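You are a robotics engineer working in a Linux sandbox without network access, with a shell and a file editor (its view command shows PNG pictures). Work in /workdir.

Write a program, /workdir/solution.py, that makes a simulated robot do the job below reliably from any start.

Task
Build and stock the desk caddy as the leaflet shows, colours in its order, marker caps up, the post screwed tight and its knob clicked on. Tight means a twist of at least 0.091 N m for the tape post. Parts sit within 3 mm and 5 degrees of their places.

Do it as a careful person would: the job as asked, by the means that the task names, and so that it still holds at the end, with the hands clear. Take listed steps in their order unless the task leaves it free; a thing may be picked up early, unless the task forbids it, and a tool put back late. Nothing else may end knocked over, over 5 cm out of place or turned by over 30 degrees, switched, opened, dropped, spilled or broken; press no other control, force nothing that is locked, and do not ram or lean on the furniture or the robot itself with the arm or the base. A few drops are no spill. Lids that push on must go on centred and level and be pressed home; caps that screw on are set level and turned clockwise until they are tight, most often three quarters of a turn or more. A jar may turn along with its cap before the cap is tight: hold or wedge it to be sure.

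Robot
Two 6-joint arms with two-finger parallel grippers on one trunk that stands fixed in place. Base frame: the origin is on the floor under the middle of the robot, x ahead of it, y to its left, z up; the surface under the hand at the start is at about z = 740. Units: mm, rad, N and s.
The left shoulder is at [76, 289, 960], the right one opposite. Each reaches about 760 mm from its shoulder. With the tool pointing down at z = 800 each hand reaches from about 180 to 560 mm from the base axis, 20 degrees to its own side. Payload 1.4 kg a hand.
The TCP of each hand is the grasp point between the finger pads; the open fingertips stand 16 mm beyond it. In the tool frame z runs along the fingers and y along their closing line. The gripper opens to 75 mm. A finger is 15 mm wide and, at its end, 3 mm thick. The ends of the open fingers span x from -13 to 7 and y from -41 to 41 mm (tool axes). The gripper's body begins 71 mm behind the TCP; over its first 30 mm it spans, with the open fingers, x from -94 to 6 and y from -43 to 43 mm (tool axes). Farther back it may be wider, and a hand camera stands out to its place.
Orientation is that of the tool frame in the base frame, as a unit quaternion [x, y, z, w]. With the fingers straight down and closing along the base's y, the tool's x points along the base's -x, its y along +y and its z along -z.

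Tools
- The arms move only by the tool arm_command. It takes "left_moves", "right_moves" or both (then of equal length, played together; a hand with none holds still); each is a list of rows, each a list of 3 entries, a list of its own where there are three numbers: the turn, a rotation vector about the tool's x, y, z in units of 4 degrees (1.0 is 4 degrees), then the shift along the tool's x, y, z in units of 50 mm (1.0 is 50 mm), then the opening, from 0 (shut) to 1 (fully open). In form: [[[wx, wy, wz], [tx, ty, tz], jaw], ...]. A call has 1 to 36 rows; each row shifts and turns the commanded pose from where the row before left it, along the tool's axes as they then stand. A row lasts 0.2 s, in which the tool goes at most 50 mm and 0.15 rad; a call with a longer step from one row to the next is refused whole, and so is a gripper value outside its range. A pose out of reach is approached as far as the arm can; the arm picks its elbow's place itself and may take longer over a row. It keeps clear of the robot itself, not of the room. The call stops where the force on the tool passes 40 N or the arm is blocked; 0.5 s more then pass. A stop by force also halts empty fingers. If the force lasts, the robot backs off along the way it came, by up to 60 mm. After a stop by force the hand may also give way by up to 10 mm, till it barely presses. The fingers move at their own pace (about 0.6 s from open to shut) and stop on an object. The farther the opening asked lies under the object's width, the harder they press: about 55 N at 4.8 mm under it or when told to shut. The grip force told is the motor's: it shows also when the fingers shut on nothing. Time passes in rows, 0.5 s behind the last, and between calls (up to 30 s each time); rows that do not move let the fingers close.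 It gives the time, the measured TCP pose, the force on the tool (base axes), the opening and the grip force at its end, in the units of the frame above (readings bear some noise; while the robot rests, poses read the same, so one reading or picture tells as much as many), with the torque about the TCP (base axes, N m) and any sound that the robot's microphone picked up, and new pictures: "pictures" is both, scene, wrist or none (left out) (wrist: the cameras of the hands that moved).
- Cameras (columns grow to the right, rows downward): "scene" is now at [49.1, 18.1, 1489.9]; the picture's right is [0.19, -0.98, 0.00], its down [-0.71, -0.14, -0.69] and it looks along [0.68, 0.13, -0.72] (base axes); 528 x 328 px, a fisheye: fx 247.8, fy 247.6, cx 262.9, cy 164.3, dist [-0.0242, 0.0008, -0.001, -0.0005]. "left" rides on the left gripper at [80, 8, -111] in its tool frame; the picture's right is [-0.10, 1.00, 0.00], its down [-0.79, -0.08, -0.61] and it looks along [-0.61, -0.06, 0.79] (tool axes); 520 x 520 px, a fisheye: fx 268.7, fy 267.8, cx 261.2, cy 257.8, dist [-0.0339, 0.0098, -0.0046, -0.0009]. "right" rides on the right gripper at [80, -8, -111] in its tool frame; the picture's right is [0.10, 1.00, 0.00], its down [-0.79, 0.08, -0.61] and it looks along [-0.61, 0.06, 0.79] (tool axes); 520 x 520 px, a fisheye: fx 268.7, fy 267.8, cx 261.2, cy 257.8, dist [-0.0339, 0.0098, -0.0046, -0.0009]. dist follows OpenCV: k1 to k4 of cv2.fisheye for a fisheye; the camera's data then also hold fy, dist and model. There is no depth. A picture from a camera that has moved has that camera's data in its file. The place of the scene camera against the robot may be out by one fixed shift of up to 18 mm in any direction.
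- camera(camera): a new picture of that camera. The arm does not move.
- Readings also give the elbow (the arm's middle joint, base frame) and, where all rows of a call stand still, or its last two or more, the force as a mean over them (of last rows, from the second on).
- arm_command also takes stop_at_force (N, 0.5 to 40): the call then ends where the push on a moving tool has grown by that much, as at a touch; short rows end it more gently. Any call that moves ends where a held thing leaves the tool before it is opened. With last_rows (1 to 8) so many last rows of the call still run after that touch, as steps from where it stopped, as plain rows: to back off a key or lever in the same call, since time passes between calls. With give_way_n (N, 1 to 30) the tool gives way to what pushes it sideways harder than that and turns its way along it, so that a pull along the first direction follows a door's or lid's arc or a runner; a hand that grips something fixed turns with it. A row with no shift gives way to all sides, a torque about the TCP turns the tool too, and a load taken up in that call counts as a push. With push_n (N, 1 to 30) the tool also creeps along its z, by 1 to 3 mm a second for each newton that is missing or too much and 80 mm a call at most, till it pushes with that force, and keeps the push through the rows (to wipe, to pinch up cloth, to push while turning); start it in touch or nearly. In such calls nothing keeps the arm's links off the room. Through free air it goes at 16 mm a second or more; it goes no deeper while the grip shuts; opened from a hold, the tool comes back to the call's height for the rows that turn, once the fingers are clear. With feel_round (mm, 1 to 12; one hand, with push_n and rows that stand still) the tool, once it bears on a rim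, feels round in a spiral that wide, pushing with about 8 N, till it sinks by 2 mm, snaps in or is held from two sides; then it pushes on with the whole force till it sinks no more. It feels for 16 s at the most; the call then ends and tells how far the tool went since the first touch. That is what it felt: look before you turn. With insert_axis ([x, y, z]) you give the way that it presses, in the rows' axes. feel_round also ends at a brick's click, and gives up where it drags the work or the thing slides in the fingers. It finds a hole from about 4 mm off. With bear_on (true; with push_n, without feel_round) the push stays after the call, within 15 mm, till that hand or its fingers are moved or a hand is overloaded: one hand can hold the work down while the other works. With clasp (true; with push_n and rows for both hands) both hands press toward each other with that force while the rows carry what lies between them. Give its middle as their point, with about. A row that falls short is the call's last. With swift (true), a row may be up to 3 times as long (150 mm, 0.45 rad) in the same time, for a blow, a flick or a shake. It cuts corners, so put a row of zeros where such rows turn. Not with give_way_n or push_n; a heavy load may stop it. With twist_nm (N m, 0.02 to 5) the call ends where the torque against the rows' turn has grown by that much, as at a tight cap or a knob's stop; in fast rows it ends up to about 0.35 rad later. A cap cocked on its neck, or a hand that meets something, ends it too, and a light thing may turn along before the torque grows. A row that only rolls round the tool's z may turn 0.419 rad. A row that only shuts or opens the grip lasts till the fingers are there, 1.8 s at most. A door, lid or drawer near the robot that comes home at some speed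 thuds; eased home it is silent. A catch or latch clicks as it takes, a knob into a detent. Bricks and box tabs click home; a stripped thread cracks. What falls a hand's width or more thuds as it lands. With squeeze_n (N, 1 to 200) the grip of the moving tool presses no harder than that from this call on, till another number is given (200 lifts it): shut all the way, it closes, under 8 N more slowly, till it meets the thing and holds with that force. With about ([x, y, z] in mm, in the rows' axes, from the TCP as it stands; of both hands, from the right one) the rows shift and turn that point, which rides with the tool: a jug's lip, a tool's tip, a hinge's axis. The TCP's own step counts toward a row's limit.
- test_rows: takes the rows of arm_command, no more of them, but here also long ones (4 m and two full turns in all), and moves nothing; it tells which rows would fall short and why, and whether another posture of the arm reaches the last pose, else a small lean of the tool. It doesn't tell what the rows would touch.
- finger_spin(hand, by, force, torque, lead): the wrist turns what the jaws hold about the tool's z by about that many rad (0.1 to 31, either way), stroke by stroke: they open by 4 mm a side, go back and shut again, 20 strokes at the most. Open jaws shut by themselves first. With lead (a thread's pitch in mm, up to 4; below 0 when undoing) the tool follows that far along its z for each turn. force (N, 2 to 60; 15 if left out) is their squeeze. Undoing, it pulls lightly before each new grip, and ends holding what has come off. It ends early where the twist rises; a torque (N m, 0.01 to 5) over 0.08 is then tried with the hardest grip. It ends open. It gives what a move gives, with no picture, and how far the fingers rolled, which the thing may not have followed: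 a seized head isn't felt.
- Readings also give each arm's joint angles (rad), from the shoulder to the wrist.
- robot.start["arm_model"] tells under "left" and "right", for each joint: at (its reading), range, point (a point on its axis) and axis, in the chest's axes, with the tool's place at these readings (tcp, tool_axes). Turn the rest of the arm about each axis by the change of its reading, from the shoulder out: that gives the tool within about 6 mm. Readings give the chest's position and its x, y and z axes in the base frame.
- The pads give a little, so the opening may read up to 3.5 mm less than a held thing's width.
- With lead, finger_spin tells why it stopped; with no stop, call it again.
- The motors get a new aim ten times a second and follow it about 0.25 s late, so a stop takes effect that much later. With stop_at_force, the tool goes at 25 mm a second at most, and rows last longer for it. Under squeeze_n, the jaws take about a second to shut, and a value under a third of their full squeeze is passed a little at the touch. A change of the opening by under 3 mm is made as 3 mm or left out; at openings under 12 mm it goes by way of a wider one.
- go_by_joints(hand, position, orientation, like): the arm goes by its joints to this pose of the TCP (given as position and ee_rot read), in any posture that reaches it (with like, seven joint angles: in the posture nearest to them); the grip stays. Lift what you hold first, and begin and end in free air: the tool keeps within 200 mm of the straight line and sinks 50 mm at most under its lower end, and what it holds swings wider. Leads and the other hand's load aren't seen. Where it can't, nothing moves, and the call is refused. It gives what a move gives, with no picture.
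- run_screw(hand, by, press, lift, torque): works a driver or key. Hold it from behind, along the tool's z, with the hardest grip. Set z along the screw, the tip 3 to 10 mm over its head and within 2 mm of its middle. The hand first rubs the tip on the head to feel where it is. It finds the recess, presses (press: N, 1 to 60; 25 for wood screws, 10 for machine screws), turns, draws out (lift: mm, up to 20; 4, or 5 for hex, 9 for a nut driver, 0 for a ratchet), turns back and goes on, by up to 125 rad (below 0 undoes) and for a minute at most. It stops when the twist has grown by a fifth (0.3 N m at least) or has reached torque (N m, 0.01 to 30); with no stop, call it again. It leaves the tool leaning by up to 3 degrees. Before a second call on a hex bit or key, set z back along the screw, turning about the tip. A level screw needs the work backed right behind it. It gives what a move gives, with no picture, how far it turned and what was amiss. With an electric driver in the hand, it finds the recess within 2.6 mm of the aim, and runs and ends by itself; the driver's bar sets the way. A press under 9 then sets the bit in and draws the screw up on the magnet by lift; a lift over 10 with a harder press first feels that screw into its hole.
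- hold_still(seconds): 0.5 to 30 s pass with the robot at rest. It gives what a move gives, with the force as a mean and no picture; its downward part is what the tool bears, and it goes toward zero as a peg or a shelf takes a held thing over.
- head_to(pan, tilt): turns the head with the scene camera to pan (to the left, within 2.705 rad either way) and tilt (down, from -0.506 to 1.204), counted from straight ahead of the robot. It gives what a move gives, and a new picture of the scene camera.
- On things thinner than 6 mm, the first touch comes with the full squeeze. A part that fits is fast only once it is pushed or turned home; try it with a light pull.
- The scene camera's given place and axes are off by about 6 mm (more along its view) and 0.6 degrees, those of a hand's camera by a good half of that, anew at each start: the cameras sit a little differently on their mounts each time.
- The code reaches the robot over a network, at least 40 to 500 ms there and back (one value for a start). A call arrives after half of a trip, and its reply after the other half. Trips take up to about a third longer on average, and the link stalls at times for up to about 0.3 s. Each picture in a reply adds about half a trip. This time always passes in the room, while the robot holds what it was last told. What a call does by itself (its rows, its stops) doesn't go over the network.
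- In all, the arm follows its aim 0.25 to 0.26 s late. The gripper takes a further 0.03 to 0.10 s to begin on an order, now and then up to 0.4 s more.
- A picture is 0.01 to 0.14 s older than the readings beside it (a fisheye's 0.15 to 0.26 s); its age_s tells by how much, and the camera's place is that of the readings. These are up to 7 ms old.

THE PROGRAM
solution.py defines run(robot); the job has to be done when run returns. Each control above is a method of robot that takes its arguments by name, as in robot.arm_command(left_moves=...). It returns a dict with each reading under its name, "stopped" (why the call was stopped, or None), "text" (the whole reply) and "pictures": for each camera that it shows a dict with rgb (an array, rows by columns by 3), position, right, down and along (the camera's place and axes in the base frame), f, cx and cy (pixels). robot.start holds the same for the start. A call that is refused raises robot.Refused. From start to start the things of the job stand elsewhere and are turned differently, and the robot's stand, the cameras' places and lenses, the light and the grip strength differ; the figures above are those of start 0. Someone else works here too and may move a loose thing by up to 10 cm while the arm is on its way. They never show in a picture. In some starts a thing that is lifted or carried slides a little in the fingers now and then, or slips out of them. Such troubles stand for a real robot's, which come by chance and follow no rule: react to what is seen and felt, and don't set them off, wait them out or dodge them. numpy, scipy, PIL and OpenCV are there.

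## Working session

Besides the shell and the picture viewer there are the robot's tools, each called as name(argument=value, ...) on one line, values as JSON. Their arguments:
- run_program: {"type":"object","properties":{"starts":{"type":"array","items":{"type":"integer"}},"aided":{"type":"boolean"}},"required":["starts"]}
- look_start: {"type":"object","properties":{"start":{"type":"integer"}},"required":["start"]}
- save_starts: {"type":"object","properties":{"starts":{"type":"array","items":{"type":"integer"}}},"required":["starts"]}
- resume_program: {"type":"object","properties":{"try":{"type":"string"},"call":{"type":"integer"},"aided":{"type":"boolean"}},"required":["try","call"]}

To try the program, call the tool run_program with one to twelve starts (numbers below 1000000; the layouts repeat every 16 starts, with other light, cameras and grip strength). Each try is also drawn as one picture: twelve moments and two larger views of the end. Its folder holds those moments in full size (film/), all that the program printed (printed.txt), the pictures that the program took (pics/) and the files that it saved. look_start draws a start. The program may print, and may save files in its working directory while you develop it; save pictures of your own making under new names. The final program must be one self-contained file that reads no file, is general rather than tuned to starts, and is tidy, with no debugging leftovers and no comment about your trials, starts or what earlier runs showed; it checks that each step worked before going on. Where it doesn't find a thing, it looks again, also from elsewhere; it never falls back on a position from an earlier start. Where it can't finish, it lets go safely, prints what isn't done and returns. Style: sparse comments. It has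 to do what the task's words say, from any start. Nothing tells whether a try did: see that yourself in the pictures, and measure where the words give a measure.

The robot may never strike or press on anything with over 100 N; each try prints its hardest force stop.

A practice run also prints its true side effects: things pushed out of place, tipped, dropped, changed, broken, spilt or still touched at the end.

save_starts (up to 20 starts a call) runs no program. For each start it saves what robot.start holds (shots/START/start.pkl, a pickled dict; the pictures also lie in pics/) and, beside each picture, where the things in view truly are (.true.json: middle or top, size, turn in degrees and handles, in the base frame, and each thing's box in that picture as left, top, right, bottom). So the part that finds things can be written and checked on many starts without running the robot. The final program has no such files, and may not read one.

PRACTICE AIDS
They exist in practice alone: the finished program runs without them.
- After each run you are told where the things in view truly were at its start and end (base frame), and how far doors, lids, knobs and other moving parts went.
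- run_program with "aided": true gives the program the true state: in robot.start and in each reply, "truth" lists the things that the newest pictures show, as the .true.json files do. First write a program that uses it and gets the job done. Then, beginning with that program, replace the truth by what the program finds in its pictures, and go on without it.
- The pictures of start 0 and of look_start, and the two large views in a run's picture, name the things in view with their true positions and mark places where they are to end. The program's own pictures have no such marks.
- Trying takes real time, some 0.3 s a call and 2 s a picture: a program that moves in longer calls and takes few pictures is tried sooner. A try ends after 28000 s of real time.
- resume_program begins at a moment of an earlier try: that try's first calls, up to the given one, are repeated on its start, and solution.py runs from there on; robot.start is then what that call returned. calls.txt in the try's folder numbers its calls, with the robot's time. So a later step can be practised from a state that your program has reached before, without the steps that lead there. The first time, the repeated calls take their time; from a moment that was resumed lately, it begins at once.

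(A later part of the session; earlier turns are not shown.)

View /workdir/tmp/a.png

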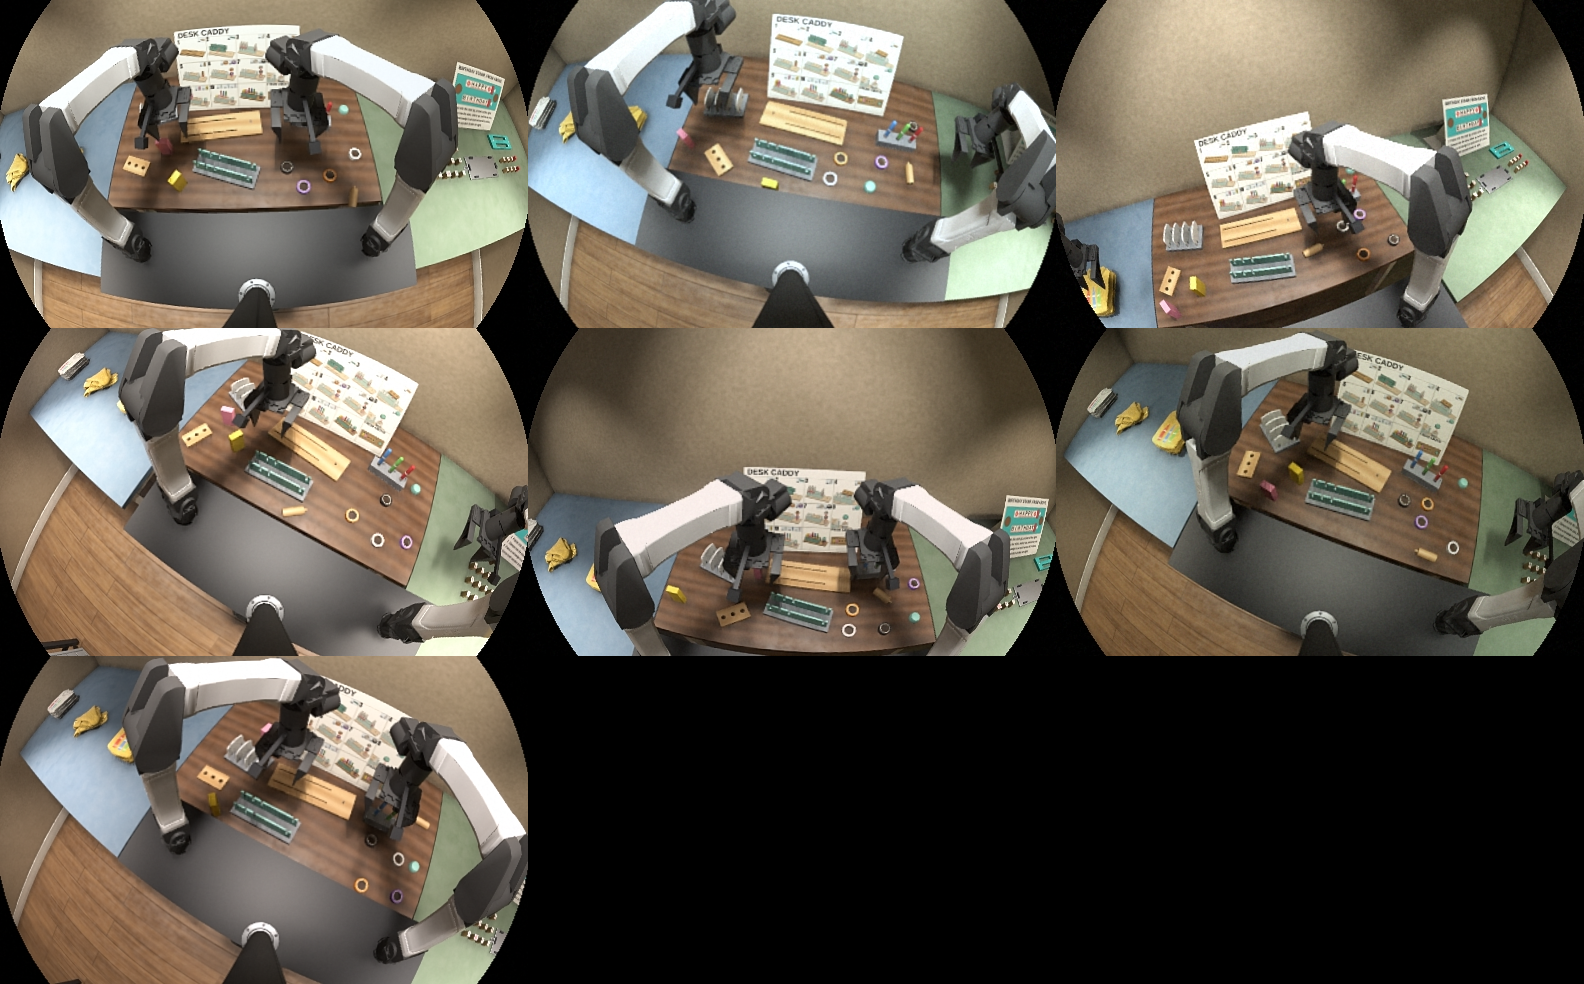

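look_start(start=6)

```text
clock: 0.0
left_position: [316.7, 235.2, 1025.8]
left_ee_rot: [0.001, 1.0, -0.003, 0.001]
left_force: [0.4, -0.2, -0.4]
left_wrist_torque: [-0.02, 0.02, 0.0]
left_gripper_width: 75.1
left_grip_force: 0.0
left_joint angles: [0.209, 0.148, 0.0, 1.482, 1.508, 1.566, 0.208]
left_elbow: [117.9, 287.9, 1221.1]
right_position: [287.6, -419.0, 955.2]
right_ee_rot: [0.002, 1.0, 0.0, -0.004]
right_force: [-0.6, 1.3, -1.2]
right_wrist_torque: [0.01, 0.03, 0.01]
right_gripper_width: 75.1
right_grip_force: 0.1
right_joint angles: [-0.412, 0.105, 0.0, 1.815, 1.229, 1.574, -0.408]
right_elbow: [104.0, -319.0, 1222.9]
chest position: [-0.0, -0.1, 960.0]
chest axes: [[1.0, 0.0004, 0.0], [-0.0004, 1.0, 0.0], [0.0, 0.0, 1.0]]
head pan, tilt: [0.052, 1.073]
pictures: runs/002_start6/pics/000_scene.png, runs/002_start6/pics/000_right.png, runs/002_start6/pics/000_left.png
```

```bash
cd /workdir; mkdir -p dev; cat > solution.py <<'EOF'
import numpy as np, os, sys, pickle, time
from scipy.spatial.transform import Rotation as Rot

DOWN = np.array([[-1.,0,0],[0,1,0],[0,0,-1]])
def rz(a): return Rot.from_euler('z',a,degrees=True).as_matrix()
def ry(a): return Rot.from_euler('y',a,degrees=True).as_matrix()

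def run(robot):
    print(os.getcwd(), os.listdir('.'), sys.version, os.path.exists('/workdir/dev'))
    print([a for a in dir(robot) if not a.startswith('__')])
    st = {'r': robot.start}
    cmd = {h:(np.array(robot.start[h+'_position']), Rot.from_quat(robot.start[h+'_ee_rot']).as_matrix()) for h in ('left','right')}
    def go(h,p,R,jaw=1.0,pictures=None,v=30):
        p0,R0=cmd[h]; p=np.array(p,float)
        w=Rot.from_matrix(R0.T@R).as_rotvec()
        n=int(max(1,np.ceil(np.linalg.norm(p-p0)/v),np.ceil(np.linalg.norm(w)/0.12)))
        rows=[]; Rc=R0
        for i in range(n):
            rows.append([list(np.degrees(w/n)/4), list(Rc.T@(p-p0)/n/50), jaw])
            Rc=Rc@Rot.from_rotvec(w/n).as_matrix()
        rows+= [[[0,0,0],[0,0,0],jaw]]*2
        kw={h+'_moves':rows}
        if pictures: kw['pictures']=pictures
        t=time.time()
        r=robot.arm_command(**kw)
        cmd[h]=(p,R)
        Rm=Rot.from_quat(r[h+'_ee_rot']).as_matrix()
        print('go',h,p,'err',np.round(np.array(r[h+'_position'])-p,1),np.round(np.degrees(Rot.from_matrix(Rm@R.T).as_rotvec()),1),r['stopped'],r['clock'],round(time.time()-t,2))
        return r
    r=go('left',[330,250,960],DOWN)
    print(r['text'])
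    print({k:v for k,v in r.items() if k not in('text','pictures')})
    r=go('left',[450,200,1020],rz(-10)@ry(-30)@DOWN,pictures='wrist')
    r=go('left',[520,150,1020],rz(-10)@ry(-55)@DOWN,pictures='wrist')
    r=go('left',[560,150,1060],rz(-10)@ry(-65)@DOWN,pictures='both')
    print(r['text'])
    r=go('left',[330,250,960],DOWN)
    r=go('left',[330,250,960],DOWN)
    r=go('left',[330,250,960],DOWN)
EOF
```

```text
(no output)
```

run_program(starts=[6], aided=true)

```text
start 6: the program ran to its end; ended at 15 s after 7 calls; force stops 0; side effects: none; picture: runs/003_start6/film.png
truly, at the start (base frame, mm): caddy base middle [485.0, 99.0, 753.0], turned -83.0 degrees; long caddy wall middle [290.0, 134.0, 772.0], turned -79.0 degrees; long caddy wall middle [331.0, 142.0, 772.0], turned -79.0 degrees; caddy cross wall middle [414.0, 409.0, 777.0], turned 27.0 degrees; caddy cross wall middle [431.0, 375.0, 777.0], turned 27.0 degrees; caddy cross wall middle [448.0, 341.0, 777.0], turned 27.0 degrees; caddy cross wall middle [466.0, 307.0, 777.0], turned 27.0 degrees; marker plate middle [290.0, 461.0, 748.0], turned -31.0 degrees; red felt marker middle [530.0, -216.0, 805.0], turned -90.0 degrees; blue felt marker middle [530.0, -124.0, 805.0], turned -90.0 degrees; green felt marker middle [530.0, -170.0, 805.0], turned -90.0 degrees; yellow memo block middle [310.0, 306.0, 779.0], turned -141.0 degrees; pink memo block middle [636.0, 432.0, 779.0], turned -93.0 degrees; purple tape roll middle [354.0, -86.0, 747.0], turned 179.0 degrees; orange tape roll middle [281.0, -94.0, 747.0], turned 48.0 degrees; black tape roll middle [656.0, -209.0, 747.0], turned -94.0 degrees
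truly, at the end (base frame, mm): caddy base middle [485.0, 99.0, 753.0], turned -83.0 degrees; long caddy wall middle [290.0, 134.0, 772.0], turned -79.0 degrees; long caddy wall middle [331.0, 142.0, 772.0], turned -79.0 degrees; caddy cross wall middle [414.0, 409.0, 777.0], turned 27.0 degrees; caddy cross wall middle [431.0, 375.0, 777.0], turned 27.0 degrees; caddy cross wall middle [448.0, 341.0, 777.0], turned 27.0 degrees; caddy cross wall middle [466.0, 307.0, 777.0], turned 27.0 degrees; marker plate middle [290.0, 461.0, 748.0], turned -31.0 degrees; red felt marker middle [530.0, -216.0, 805.0], turned -90.0 degrees; blue felt marker middle [530.0, -124.0, 805.0], turned -90.0 degrees; green felt marker middle [530.0, -170.0, 805.0], turned -90.0 degrees; yellow memo block middle [310.0, 306.0, 779.0], turned -141.0 degrees; pink memo block middle [636.0, 432.0, 779.0], turned -93.0 degrees; purple tape roll middle [354.0, -86.0, 747.0], turned 179.0 degrees; orange tape roll middle [281.0, -94.0, 747.0], turned 48.0 degrees; black tape roll middle [656.0, -209.0, 747.0], turned -94.0 degrees
r', 'centre': [530.0, -216.0, 805.0], 'size': [14.0, 14.0, 123.0], 'yaw': -90.0, 'tilt': 0, 'foot_top_z': [744.0, 867.0]}, {'name': 'blue felt marker', 'centre': [530.0, -124.0, 805.0], 'size': [14.0, 14.0, 123.0], 'yaw': -90.0, 'tilt': 0, 'foot_top_z': [744.0, 867.0]}, {'name': 'green felt marker', 'centre': [530.0, -170.0, 805.0], 'size': [14.0, 14.0, 123.0], 'yaw': -90.0, 'tilt': 0, 'foot_top_z': [744.0, 867.0]}, {'name': 'yellow memo block', 'centre': [310.0, 306.0, 779.0], 'size': [21.0, 42.0, 78.0], 'yaw': -141.0, 'tilt': 0, 'foot_top_z': [740.0, 818.0]}, {'name': 'pink memo block', 'centre': [636.0, 432.0, 779.0], 'size': [21.0, 42.0, 78.0], 'yaw': -93.0, 'tilt':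 0, 'foot_top_z': [740.0, 818.0]}, {'name': 'purple tape roll', 'centre': [354.0, -86.0, 747.0], 'size': [42.0, 42.0, 15.0], 'yaw': 179.0, 'tilt': 0, 'foot_top_z': [740.0, 755.0]}, {'name': 'orange tape roll', 'centre': [281.0, -94.0, 747.0], 'size': [42.0, 42.0, 15.0], 'yaw': 48.0, 'tilt': 0, 'foot_top_z': [740.0, 755.0]}, {'name': 'black tape roll', 'centre': [656.0, -209.0, 747.0], 'size': [42.0, 42.0, 15.0], 'yaw': -94.0, 'tilt': 0, 'foot_top_z': [740.0, 755.0]}]}
go left [ 450.  200. 1020.] err [-2.6  1.5 -0.4] [-0.3  0.6  0.8] None 3.9 1.35
go left [ 520.  150. 1020.] err [ 1.4  0.9 -1.7] [ 0.4  0.5 -0.1] None 6.2 1.3
go left [ 560.  150. 1060.] err [-4.  -0.9 -1.5] [-0.1  0.8  0.2] None 8.0 1.38
clock: 8.0
left_position: [556.0, 149.1, 1058.5]
left_ee_rot: [0.071, 0.844, -0.047, 0.53]
left_force: [-4.5, 1.1, -1.9]
left_mean force: [-6.42, 1.63, -2.38]
left_wrist_torque: [-0.02, 0.03, 0.06]
left_gripper_width: 75.1
left_grip_force: 0.1
left_joint angles: [0.335, 0.194, 0.0, 1.682, 0.148, 1.717, 0.075]
left_elbow: [127.0, 277.0, 1219.1]
right_position: [287.5, -418.9, 955.2]
right_ee_rot: [0.001, 1.0, 0.0, -0.004]
right_force: [0.1, 0.3, 0.4]
right_mean force: [0.07, 0.14, 0.09]
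right_wrist_torque: [0.0, 0.01, 0.0]
right_gripper_width: 75.1
right_grip_force: 0.0
right_joint angles: [-0.41, 0.105, 0.0, 1.815, 1.229, 1.574, -0.408]
right_elbow: [104.0, -319.0, 1222.9]
left joints allow a turn about the tool's z of: [2.094, -1.92]
chest position: [-0.0, -0.1, 960.0]
chest axes: [[1.0, 0.0, 0.0], [0.0, 1.0, 0.0], [0.0, 0.0, 1.0]]
head pan, tilt: [0.052, 1.073]
go left [330. 250. 960.] err [ 3.8 -1.3  2.9] [ 0.1 -1.4  0.3] None 11.5 1.26
go left [330. 250. 960.] err [ 3.8 -1.3  2.8] [ 0.1 -1.3  0.3] None 13.0 0.51
go left [330. 250. 960.] err [ 3.7 -1.2  2.8] [ 0.1 -1.3  0.3] None 14.4 0.74
```

```bash
cd /workdir; ls -R runs/003_start6; cut -c1-400 runs/003_start6/printed.txt | head -40; cat runs/003_start6/calls.txt | cut -c1-300
```

```text
runs/003_start6:
calls.txt
film
film.png
pics
printed.txt
solution.py

runs/003_start6/film:
00_0s.png
01_0s.png
02_6s.png
03_6s.png
04_6s.png
05_8s.png
06_8s.png
07_13s.png
08_13s.png
09_13s.png
10_15s.png
11_15s.png

runs/003_start6/pics:
000_left.json
000_left.png
000_right.json
000_right.png
000_scene.json
000_scene.png
002_left.json
002_left.png
003_left.json
003_left.png
005_left.json
005_left.png
005_scene.json
005_scene.png
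/workdir/runs/003_start6 ['.link', 'solution.py', 'printed.txt', 'pics'] 3.13.15 (main, Aug  5 2026, 12:25:43) [GCC 15.3.0] True
['Refused', '_answer', '_n', 'start']
go left [330. 250. 960.] err [ 0.1 -1.9  4.5] [-0.2 -0.6  0.3] None 1.7 0.65
clock: 1.7
left_position: [330.1, 248.1, 964.5]
left_ee_rot: [-0.003, 1.0, -0.002, 0.005]
left_force: [0.2, -1.7, 2.1]
left_mean force: [0.71, -0.66, 1.75]
left_wrist_torque: [-0.04, 0.03, 0.05]
left_gripper_width: 75.1
left_grip_force: 0.1
left_joint angles: [0.162, 0.166, 0.0, 1.703, 1.26, 1.569, 0.166]
left_elbow: [122.8, 290.1, 1220.0]
right_position: [287.5, -418.9, 955.2]
right_ee_rot: [0.001, 1.0, 0.0, -0.004]
right_force: [-0.3, 0.0, 0.2]
right_mean force: [-0.12, 0.36, -0.17]
right_wrist_torque: [0.0, -0.01, -0.03]
right_gripper_width: 75.1
right_grip_force: 0.0
right_joint angles: [-0.41, 0.105, 0.0, 1.815, 1.229, 1.574, -0.408]
right_elbow: [104.0, -319.0, 1222.9]
left joints allow a turn about the tool's z of: [2.269, -1.92]
chest position: [-0.0, -0.1, 960.0]
chest axes: [[1.0, 0.0, 0.0], [0.0, 1.0, 0.0], [0.0, 0.0, 1.0]]
head pan, tilt: [0.052, 1.073]
{'stopped': None, 'clock': 1.7, 'left_position': [330.1, 248.1, 964.5], 'left_ee_rot': [-0.003, 1.0, -0.002, 0.005], 'left_force': [0.2, -1.7, 2.1], 'left_mean force': [0.71, -0.66, 1.75], 'left_wrist_torque': [-0.04, 0.03, 0.05], 'left_gripper_width': 75.1, 'left_grip_force': 0.1, 'left_joint angles': [0.162, 0.166, 0.0, 1.703, 1.26, 1.569, 0.166], 'left_elbow': [122.8, 290.1, 1220.0], 'right_pos
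go left [ 450.  200. 1020.] err [-2.6  1.5 -0.4] [-0.3  0.6  0.8] None 3.9 1.35
go left [ 520.  150. 1020.] err [ 1.4  0.9 -1.7] [ 0.4  0.5 -0.1] None 6.2 1.3
go left [ 560.  150. 1060.] err [-4.  -0.9 -1.5] [-0.1  0.8  0.2] None 8.0 1.38
clock: 8.0
left_position: [556.0, 149.1, 1058.5]
left_ee_rot: [0.071, 0.844, -0.047, 0.53]
left_force: [-4.5, 1.1, -1.9]
left_mean force: [-6.42, 1.63, -2.38]
left_wrist_torque: [-0.02, 0.03, 0.06]
left_gripper_width: 75.1
left_grip_force: 0.1
left_joint angles: [0.335, 0.194, 0.0, 1.682, 0.148, 1.717, 0.075]
left_elbow: [127.0, 277.0, 1219.1]
1 1.7 s arm_command
2 3.9 s arm_command
3 6.2 s arm_command
4 8.0 s arm_command
5 11.5 s arm_command
6 13.0 s arm_command
7 14.4 s arm_command
```

View /workdir/runs/003_start6/film.png

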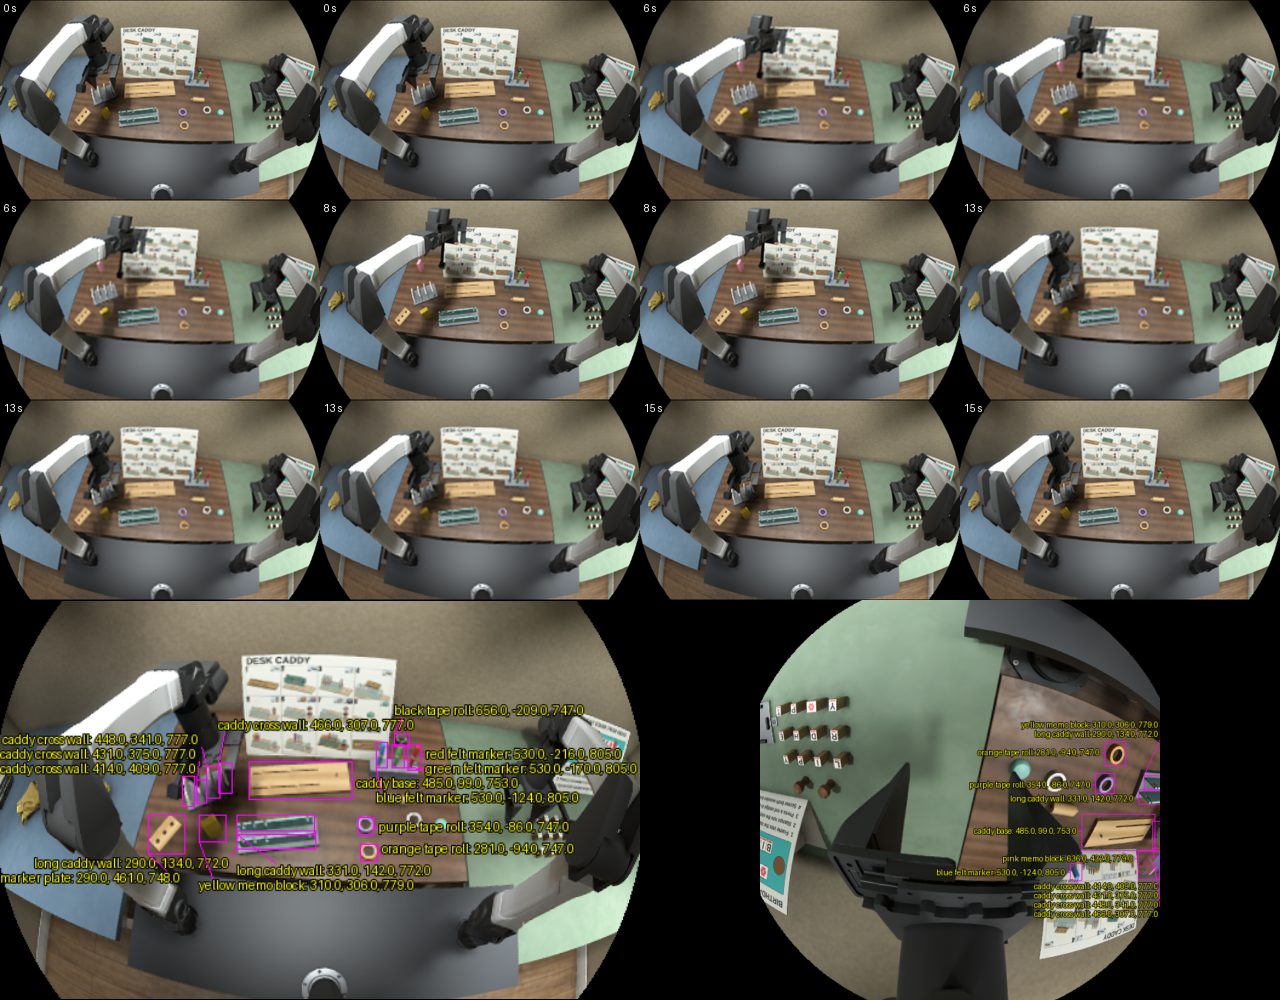

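```bash
cd /workdir; python3 -c "
from PIL import Image
im=Image.new('RGB',(1560,1040))
for i,n in enumerate(['003','005']):
    a=Image.open(f'runs/003_start6/pics/{n}_left.png').rotate(180).resize((1040,1040),Image.LANCZOS)
    a.save(f'tmp/a{i}.png')
"
```

```text
(no output)
```

View /workdir/tmp/a1.png

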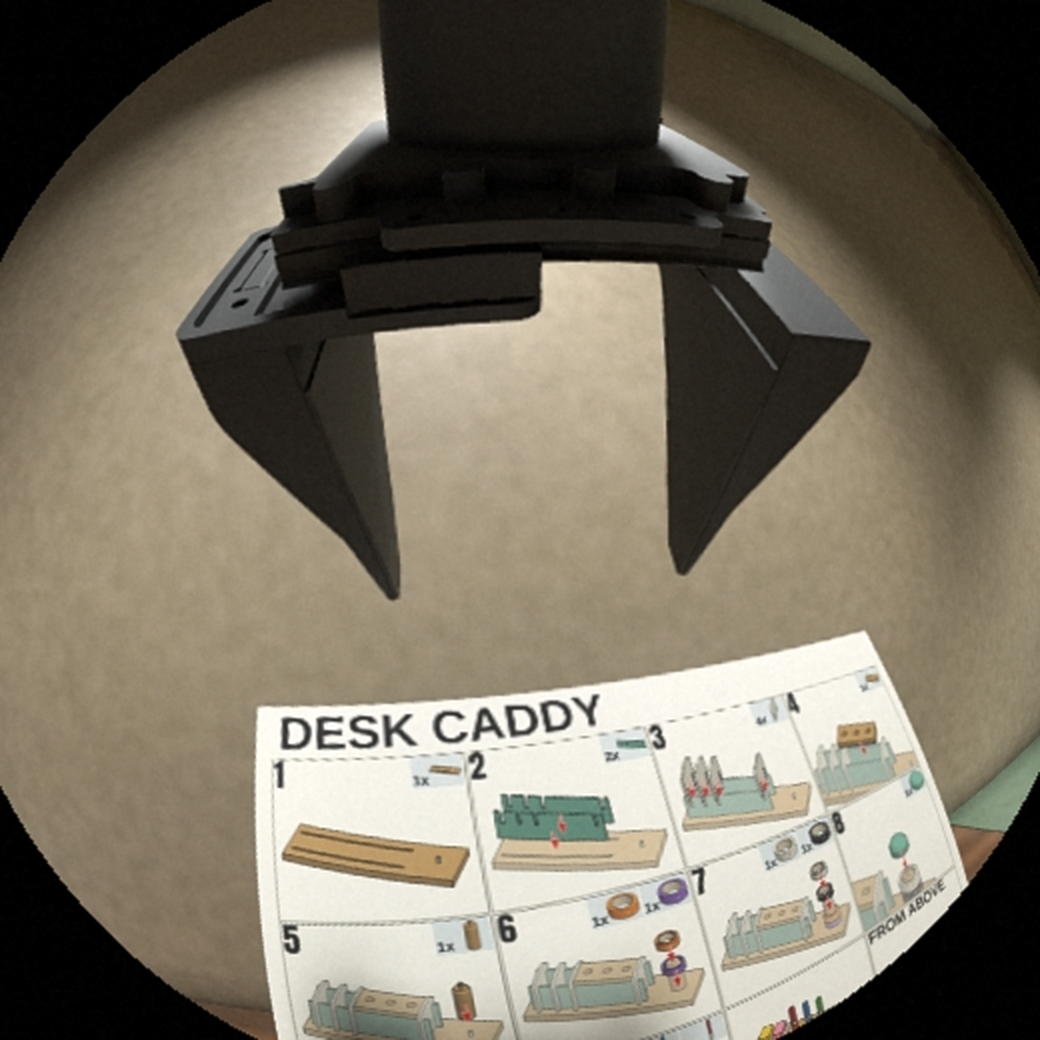

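```bash
cd /workdir; cat > dev/util.py <<'EOF'
import numpy as np, json, cv2
from PIL import Image
from scipy.spatial.transform import Rotation as Rot
class Cam:
    def __init__(s, d, rgb=None):
        s.p=np.array(d['position'],float)
        R=np.array([d['right'],d['down'],d['along']],float).T
        u,_,vt=np.linalg.svd(R); s.R=u@vt
        s.f=np.array([d['f'],d['fy']]); s.c=np.array([d['cx'],d['cy']]); s.k=np.array(d['dist'])
        s.rgb=d.get('rgb') if rgb is None else rgb
    def proj(s,P):
        Q=(np.asarray(P,float)-s.p)@s.R
        r=np.hypot(Q[...,0],Q[...,1]); t=np.arctan2(r,Q[...,2]); t2=t*t
        td=t*(1+t2*(s.k[0]+t2*(s.k[1]+t2*(s.k[2]+t2*s.k[3]))))
        return Q[...,:2]*(td/np.maximum(r,1e-9))[...,None]*s.f+s.c
    def ray(s,uv):
        m=(np.asarray(uv,float)-s.c)/s.f; td=np.linalg.norm(m,axis=-1); t=td.copy()
        for _ in range(8):
            t2=t*t; t=td/(1+t2*(s.k[0]+t2*(s.k[1]+t2*(s.k[2]+t2*s.k[3]))))
        d=np.concatenate([m*(np.sin(t)/np.maximum(td,1e-9))[...,None],np.cos(t)[...,None]],-1)
        return d@s.R.T
    def onz(s,uv,z):
        d=s.ray(uv); return s.p+d*((z-s.p[2])/d[...,2])[...,None]
def load(path):
    return Cam(json.load(open(path+'.json')), np.array(Image.open(path+'.png').convert('RGB')))
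def warp(cam,o,ex,ey,w,h,interp=cv2.INTER_CUBIC):
    X,Y=np.meshgrid(np.arange(w),np.arange(h))
    P=np.array(o)+X[...,None]*np.array(ex)+Y[...,None]*np.array(ey)
    uv=cam.proj(P).astype(np.float32)
    return cv2.remap(cam.rgb,uv[...,0],uv[...,1],interp)
def pinhole(cam,target,fov,size=800,up=(0,0,1)):
    z=np.array(target,float)-cam.p; z/=np.linalg.norm(z)
    x=np.cross(z,up); x/=np.linalg.norm(x); y=np.cross(z,x)
    s=2*np.tan(np.radians(fov/2))/size
    return warp(cam,cam.p+z-x*s*size/2-y*s*size/2,x*s,y*s,size,size)
def save(im,path): Image.fromarray(np.asarray(im).astype(np.uint8)).save(path)
EOF
python3 -c "
import sys; sys.path.insert(0,'dev')
from util import *
c=load('shots/6/pics/000_scene')
save(cv2.resize(c.rgb[20:240,100:400],None,fx=4,fy=4,interpolation=cv2.INTER_CUBIC),'tmp/a.png')
print(c.onz([[204,128],[323,131]],740))
print(c.p,c.ray([[200,44],[327,48]]))
"
```

```text
[[ 567.34259833  253.55792073  740.        ]
 [ 577.20313563 -190.06764095  740.        ]]
[  30.2    4.1 1466.9] [[ 0.8008741   0.28614491 -0.52604351]
 [ 0.81735888 -0.20461278 -0.5385704 ]]
```

View /workdir/tmp/a.png

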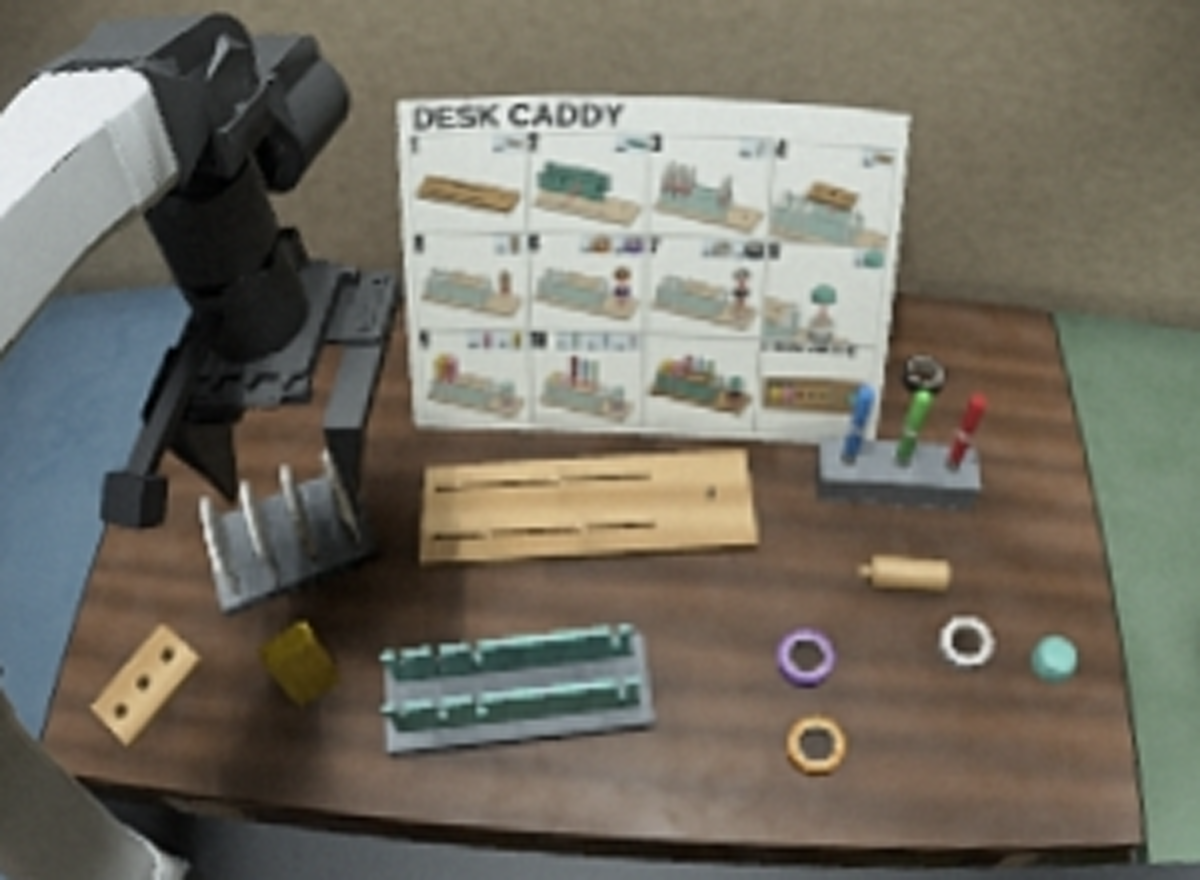

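```bash
cd /workdir; cat > dev/explib.py <<'EOF'
import numpy as np, os, sys, pickle, time
from scipy.spatial.transform import Rotation as Rot
DOWN = np.array([[-1.,0,0],[0,1,0],[0,0,-1]])
def rz(a): return Rot.from_euler('z',a,degrees=True).as_matrix()
def ry(a): return Rot.from_euler('y',a,degrees=True).as_matrix()
def rx(a): return Rot.from_euler('x',a,degrees=True).as_matrix()
class X:
    def __init__(s,robot):
        s.robot=robot; s.r=robot.start; s.n=0; s.log=[]
        s.cmd={h:(np.array(robot.start[h+'_position']), Rot.from_quat(robot.start[h+'_ee_rot']).as_matrix()) for h in ('left','right')}
        s.jaw={'left':1.0,'right':1.0}
    def go(s,h,p,R=None,jaw=None,pictures=None,v=30,still=2,tag='',**kw):
        p0,R0=s.cmd[h]; p=np.array(p,float)
        if R is None: R=R0
        if jaw is None: jaw=s.jaw[h]
        s.jaw[h]=jaw
        w=Rot.from_matrix(R0.T@R).as_rotvec()
        n=int(max(1,np.ceil(np.linalg.norm(p-p0)/v),np.ceil(np.linalg.norm(w)/0.12)))
        rows=[]; Rc=R0
        for i in range(n):
            rows.append([list(np.degrees(w/n)/4), list(Rc.T@(p-p0)/n/50), jaw])
            Rc=Rc@Rot.from_rotvec(w/n).as_matrix()
        rows+= [[[0,0,0],[0,0,0],jaw]]*still
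        kw[h+'_moves']=rows
        if pictures: kw['pictures']=pictures
        r=s.robot.arm_command(**kw); s.r=r
        s.cmd[h]=(p,R)
        Rm=Rot.from_quat(r[h+'_ee_rot']).as_matrix()
        print('go',tag,h,np.round(p,1),'err',np.round(np.array(r[h+'_position'])-p,1),np.round(np.degrees(Rot.from_matrix(Rm@R.T).as_rotvec()),1),'F',r.get(h+'_mean force',r[h+'_force']),'w',r[h+'_gripper_width'],r['stopped'],r['clock'])
        if pictures:
            s.log.append((tag,h,r)); pickle.dump(s.log,open('log.pkl','wb'))
        return r
    def look(s,h,target,dist,R,tag='',jaw=None):
        d=R@np.array([-0.2,0,0.98])
        cam=np.array(target,float)-d*dist
        p=cam-R@np.array([80,8 if h=='left' else -8,-111])
        return s.go(h,p,R,pictures='wrist',tag=tag,jaw=jaw,still=3)
EOF
cat > solution.py <<'EOF'
import sys; sys.path.insert(0,'/workdir/dev')
from explib import *
def run(robot):
    x=X(robot)
    def lf(y,s): return [572+0.5*s,y,740+0.866*s]
    x.go('left',[350,235,1000],ry(-20)@DOWN)
    for y,s in [(160,220),(160,110),(50,110),(50,220)]:
        x.look('left',lf(y,s),175,ry(-48)@DOWN,tag='leaf')
    x.go('left',[330,300,960],DOWN)
    x.look('left',[310,138,770],190,DOWN,tag='long')
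    x.look('left',[310,138,770],190,ry(-35)@DOWN,tag='long')
    x.go('left',[350,138,930],DOWN)
    x.look('left',[480,100,760],190,ry(0)@DOWN,tag='base')
    x.go('left',[400,350,930],DOWN)
    x.look('left',[440,358,780],190,rz(27)@DOWN,tag='cross')
    x.look('left',[440,358,780],190,rz(-63)@ry(-25)@DOWN,tag='cross')
    x.go('left',[330,400,930],DOWN)
    x.look('left',[290,461,750],170,DOWN,tag='plate')
    x.look('left',[290,461,750],170,ry(-30)@DOWN,tag='plate')
    x.go('left',[330,400,960],DOWN)
    x.go('right',[350,-235,1000],ry(-20)@DOWN)
    for y,s in [(-110,220),(-110,130),(-40,130)]:
        x.look('right',lf(y,s),185,ry(-48)@DOWN,tag='leaf')
    x.go('right',[330,-200,960],DOWN)
    x.look('right',[430,-170,750],170,DOWN,tag='post')
    x.look('right',[340,-150,750],160,DOWN,tag='tape')
    x.look('right',[350,-280,750],160,DOWN,tag='knob')
    x.look('right',[350,-280,750],160,ry(-35)@DOWN,tag='knob')
    x.go('right',[330,-170,930],ry(-35)@DOWN)
    x.look('right',[530,-170,810],190,ry(-50)@DOWN,tag='markers')
    x.go('right',[330,-300,960],DOWN)
EOF
```

```text
(no output)
```

run_program(starts=[6])

```text
start 6: the program ran to its end; ended at 81 s after 29 calls; force stops 0; side effects: none; picture: runs/004_start6/film.png
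truly, at the start (base frame, mm): caddy base middle [485.0, 99.0, 753.0], turned -83.0 degrees; long caddy wall middle [290.0, 134.0, 772.0], turned -79.0 degrees; long caddy wall middle [331.0, 142.0, 772.0], turned -79.0 degrees; caddy cross wall middle [414.0, 409.0, 777.0], turned 27.0 degrees; caddy cross wall middle [431.0, 375.0, 777.0], turned 27.0 degrees; caddy cross wall middle [448.0, 341.0, 777.0], turned 27.0 degrees; caddy cross wall middle [466.0, 307.0, 777.0], turned 27.0 degrees; marker plate middle [290.0, 461.0, 748.0], turned -31.0 degrees; red felt marker middle [530.0, -216.0, 805.0], turned -90.0 degrees; blue felt marker middle [530.0, -124.0, 805.0], turned -90.0 degrees; green felt marker middle [530.0, -170.0, 805.0], turned -90.0 degrees; yellow memo block middle [310.0, 306.0, 779.0], turned -141.0 degrees; pink memo block middle [636.0, 432.0, 779.0], turned -93.0 degrees; purple tape roll middle [354.0, -86.0, 747.0], turned 179.0 degrees; orange tape roll middle [281.0, -94.0, 747.0], turned 48.0 degrees; black tape roll middle [656.0, -209.0, 747.0], turned -94.0 degrees
truly, at the end (base frame, mm): caddy base middle [485.0, 99.0, 753.0], turned -83.0 degrees; long caddy wall middle [285.0, 124.0, 772.0], turned -79.0 degrees; long caddy wall middle [327.0, 131.0, 772.0], turned -79.0 degrees; caddy cross wall middle [415.0, 409.0, 777.0], turned 27.0 degrees; caddy cross wall middle [432.0, 375.0, 777.0], turned 27.0 degrees; caddy cross wall middle [449.0, 341.0, 777.0], turned 27.0 degrees; caddy cross wall middle [466.0, 307.0, 777.0], turned 27.0 degrees; marker plate middle [288.0, 459.0, 748.0], turned -27.0 degrees; red felt marker middle [521.0, -216.0, 806.0], turned -94.0 degrees; blue felt marker middle [526.0, -125.0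, 805.0], turned -103.0 degrees; green felt marker middle [524.0, -171.0, 805.0], turned -94.0 degrees; yellow memo block middle [310.0, 306.0, 779.0], turned -141.0 degrees; pink memo block middle [636.0, 432.0, 779.0], turned -93.0 degrees; purple tape roll middle [354.0, -86.0, 747.0], turned 179.0 degrees; orange tape roll middle [281.0, -94.0, 747.0], turned 48.0 degrees; black tape roll middle [656.0, -209.0, 747.0], turned -94.0 degrees
32, 8.33, 8.41] w 75.1 None 19.0
go long left [301.3 130.  855.7] err [ -8.4   0.4 -47.7] [0.3 7.2 0.6] F [2.8, -2.5, -0.7] w 75.1 None 21.1
go  left [350. 138. 930.] err [ -6.4   0.5 -55.3] [0.3 7.3 0.2] F [-6.38, 2.03, -0.48] w 75.1 None 23.7
go base left [522.   92.  835.2] err [-41.6   5.  -59.2] [0.  7.1 0.3] F [-3.9, 1.5, 1.9] w 75.1 None 25.9
go  left [400. 350. 930.] err [-26.    7.6 -50.6] [-0.2  7.8  0.5] F [6.09, 0.39, -0.03] w 75.1 None 29.5
go cross left [481.1 369.9 855.2] err [-62.9  -3.4 -29. ] [-2.7 12.3 -2.4] F [-6.92, -2.58, 9.05] w 75.1 None 31.7
go cross left [435.7 348.8 865.9] err [-60.3  31.  -37.1] [ 5.6 13.6  3.7] F [-3.06, 4.55, 11.09] w 74.5 None 36.1
go  left [330. 400. 930.] err [-29.7   6.2 -43.3] [-0.8  8.4 -0.8] F [0.25, -0.88, -2.19] w 75.1 None 39.6
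go plate left [336.  453.  805.6] err [-42.1   7.7 -34.9] [-0.2  7.   0.1] F [0.55, -0.98, 1.91] w 75.1 None 42.0
go plate left [302.  453.  821.2] err [-43.6   8.8 -34.5] [-0.2  8.7  0.4] F [2.66, 1.52, -1.14] w 75.1 None 44.6
go  left [330. 400. 960.] err [-25.8   8.5 -37.9] [-0.5  7.3 -0.2] F [-5.3, -1.16, -1.35] w 75.1 None 47.2
go  right [ 350. -235. 1000.] err [-3.8 -0.3 -3.7] [-0.2  1.2  0.3] F [-3.89, -1.46, -3.37] w 75.1 None 49.9
go leaf right [ 658.5 -102.  1009.5] err [-17.3  -7.7  -3.1] [ 0.7  1.5 -0.2] F [-4.8, -2.2, -1.1] w 75.1 None 53.4
go leaf right [ 613.5 -102.   931.6] err [-19.1  -8.6 -16.2] [-0.7  3.6  0.4] F [11.95, 4.45, 0.76] w 75.1 None 55.6
go leaf right [613.5 -32.  931.6] err [-21.7  -9.5   1.8] [0.2 1.5 0.5] F [-8.45, -6.04, -2.08] w 75.1 None 57.9
go  right [ 330. -200.  960.] err [-16.7  -6.2   5.2] [-0.3  1.6 -0.1] F [5.07, 2.54, 1.94] w 75.1 None 61.7
go post right [ 476.  -162.   805.6] err [-20.9  -4.7  15.5] [ 0.5 -0.1 -0.1] F [-8.8, -2.1, 3.48] w 75.1 None 64.7
go tape right [ 388.  -142.   795.8] err [-18.5  -8.1  15.5] [ 0.1  0.3 -0.6] F [2.54, -0.64, 4.19] w 75.1 None 67.1
go knob right [ 398.  -272.   795.8] err [-26.8  -7.6   1.6] [-0.2  2.6 -0.2] F [4.57, 0.64, -1.54] w 75.1 None 69.7
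go knob right [ 363. -272.  815.] err [-24.   -8.6   4.8] [0.3 2.7 0.3] F [3.48, -0.92, -0.74] w 75.1 None 72.5
go  right [ 330. -170.  930.] err [-22.   -8.7   2.5] [-0.1  2.2  0.2] F [-1.15, -2.64, -3.03] w 75.1 None 75.2
go markers right [ 499.4 -162.   890.5] err [-25.8  -7.6   2.8] [ 0.2  2.  -0.1] F [-4.97, -1.26, 0.67] w 75.1 None 77.8
go  right [ 330. -300.  960.] err [-21.4  -7.6   6.7] [-0.3  1.5  0. ] F [-3.33, 0.68, -1.58] w 75.1 None 80.8
```

```bash
cd /workdir; head -12 runs/004_start6/printed.txt; ls runs/004_start6/pics; python3 -c "
import pickle
L=pickle.load(open('runs/004_start6/log.pkl','rb'))
print(L[0][2]['text'])
import sys; sys.path.insert(0,'dev')
from util import *
ims=[np.rot90(r['pictures'][h]['rgb'],2) for t,h,r in L]
while len(ims)%4: ims.append(ims[0]*0)
save(np.vstack([np.hstack(ims[i:i+4]) for i in range(0,12,4)]),'tmp/a.png')
save(np.vstack([np.hstack(ims[i:i+4]) for i in range(12,len(ims),4)]),'tmp/b.png')
"
```

```text
go  left [ 350.  235. 1000.] err [1.1 0.1 0.2] [-0.2  0.5 -0.3] F [4.0, -0.17, 2.32] w 75.1 None 1.7
go leaf left [ 667.2  152.  1004.4] err [-1.4  2.   6.3] [-0.7 -0.8  0.2] F [-4.64, 1.71, -0.68] w 75.1 None 5.3
go leaf left [612.2 152.  909.2] err [-0.1  2.2 -9. ] [ 0.4  1.1 -0.3] F [8.23, -2.06, -0.49] w 75.1 None 7.8
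go leaf left [612.2  42.  909.2] err [0.2 0.1 3.7] [-0.2 -0.4 -0.6] F [-6.33, 4.57, -1.08] w 75.1 None 10.2
go leaf left [ 667.2   42.  1004.4] err [-27.8  -2.3 -40.5] [-0.5 -0.7 -0.1] F [-4.9, 2.2, -0.2] w 75.1 None 11.8
go  left [330. 300. 960.] err [-23.6  -0.2 -48.1] [ 0.2 -0.3  0.3] F [4.91, -0.26, 0.34] w 75.1 None 16.2
go long left [352.  130.  845.2] err [-30.6  17.  -33.8] [ 2.4  0.9 -0.7] F [-4.32, 8.33, 8.41] w 75.1 None 19.0
go long left [301.3 130.  855.7] err [ -8.4   0.4 -47.7] [0.3 7.2 0.6] F [2.8, -2.5, -0.7] w 75.1 None 21.1
go  left [350. 138. 930.] err [ -6.4   0.5 -55.3] [0.3 7.3 0.2] F [-6.38, 2.03, -0.48] w 75.1 None 23.7
go base left [522.   92.  835.2] err [-41.6   5.  -59.2] [0.  7.1 0.3] F [-3.9, 1.5, 1.9] w 75.1 None 25.9
go  left [400. 350. 930.] err [-26.    7.6 -50.6] [-0.2  7.8  0.5] F [6.09, 0.39, -0.03] w 75.1 None 29.5
go cross left [481.1 369.9 855.2] err [-62.9  -3.4 -29. ] [-2.7 12.3 -2.4] F [-6.92, -2.58, 9.05] w 75.1 None 31.7
000_left.json
000_left.png
000_right.json
000_right.png
000_scene.json
000_scene.png
002_left.json
002_left.png
004_left.json
004_left.png
005_left.json
005_left.png
006_left.json
006_left.png
009_left.json
009_left.png
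011_left.json
011_left.png
013_left.json
013_left.png
016_left.json
016_left.png
018_left.json
018_left.png
021_left.json
021_left.png
022_left.json
022_left.png
027_right.json
027_right.png
028_right.json
028_right.png
030_right.json
030_right.png
033_right.json
033_right.png
034_right.json
034_right.png
036_right.json
036_right.png
037_right.json
037_right.png
040_right.json
040_right.png
clock: 5.3
left_position: [665.8, 154.0, 1010.7]
left_ee_rot: [-0.004, 0.911, -0.005, 0.413]
left_force: [-3.3, 1.5, -0.2]
left_mean force: [-4.64, 1.71, -0.68]
left_wrist_torque: [-0.12, -0.1, 0.03]
left_gripper_width: 75.1
left_grip_force: 0.0
left_joint angles: [0.276, 1.038, 0.0, 0.325, 0.944, 1.77, 0.197]
left_elbow: [298.1, 233.1, 1093.8]
right_position: [287.5, -419.0, 955.2]
right_ee_rot: [0.001, 1.0, 0.0, -0.004]
right_force: [0.3, -0.4, 0.9]
right_mean force: [-0.08, 0.17, -0.18]
right_wrist_torque: [0.01, 0.01, -0.02]
right_gripper_width: 75.1
right_grip_force: 0.0
right_joint angles: [-0.41, 0.105, 0.0, 1.815, 1.229, 1.574, -0.408]
right_elbow: [104.0, -319.0, 1222.9]
left joints allow a turn about the tool's z of: [0.0, -0.349]
chest position: [-0.0, -0.1, 960.0]
chest axes: [[1.0, 0.0, 0.0], [0.0, 1.0, 0.0], [0.0, 0.0, 1.0]]
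head pan, tilt: [0.052, 1.073]
```

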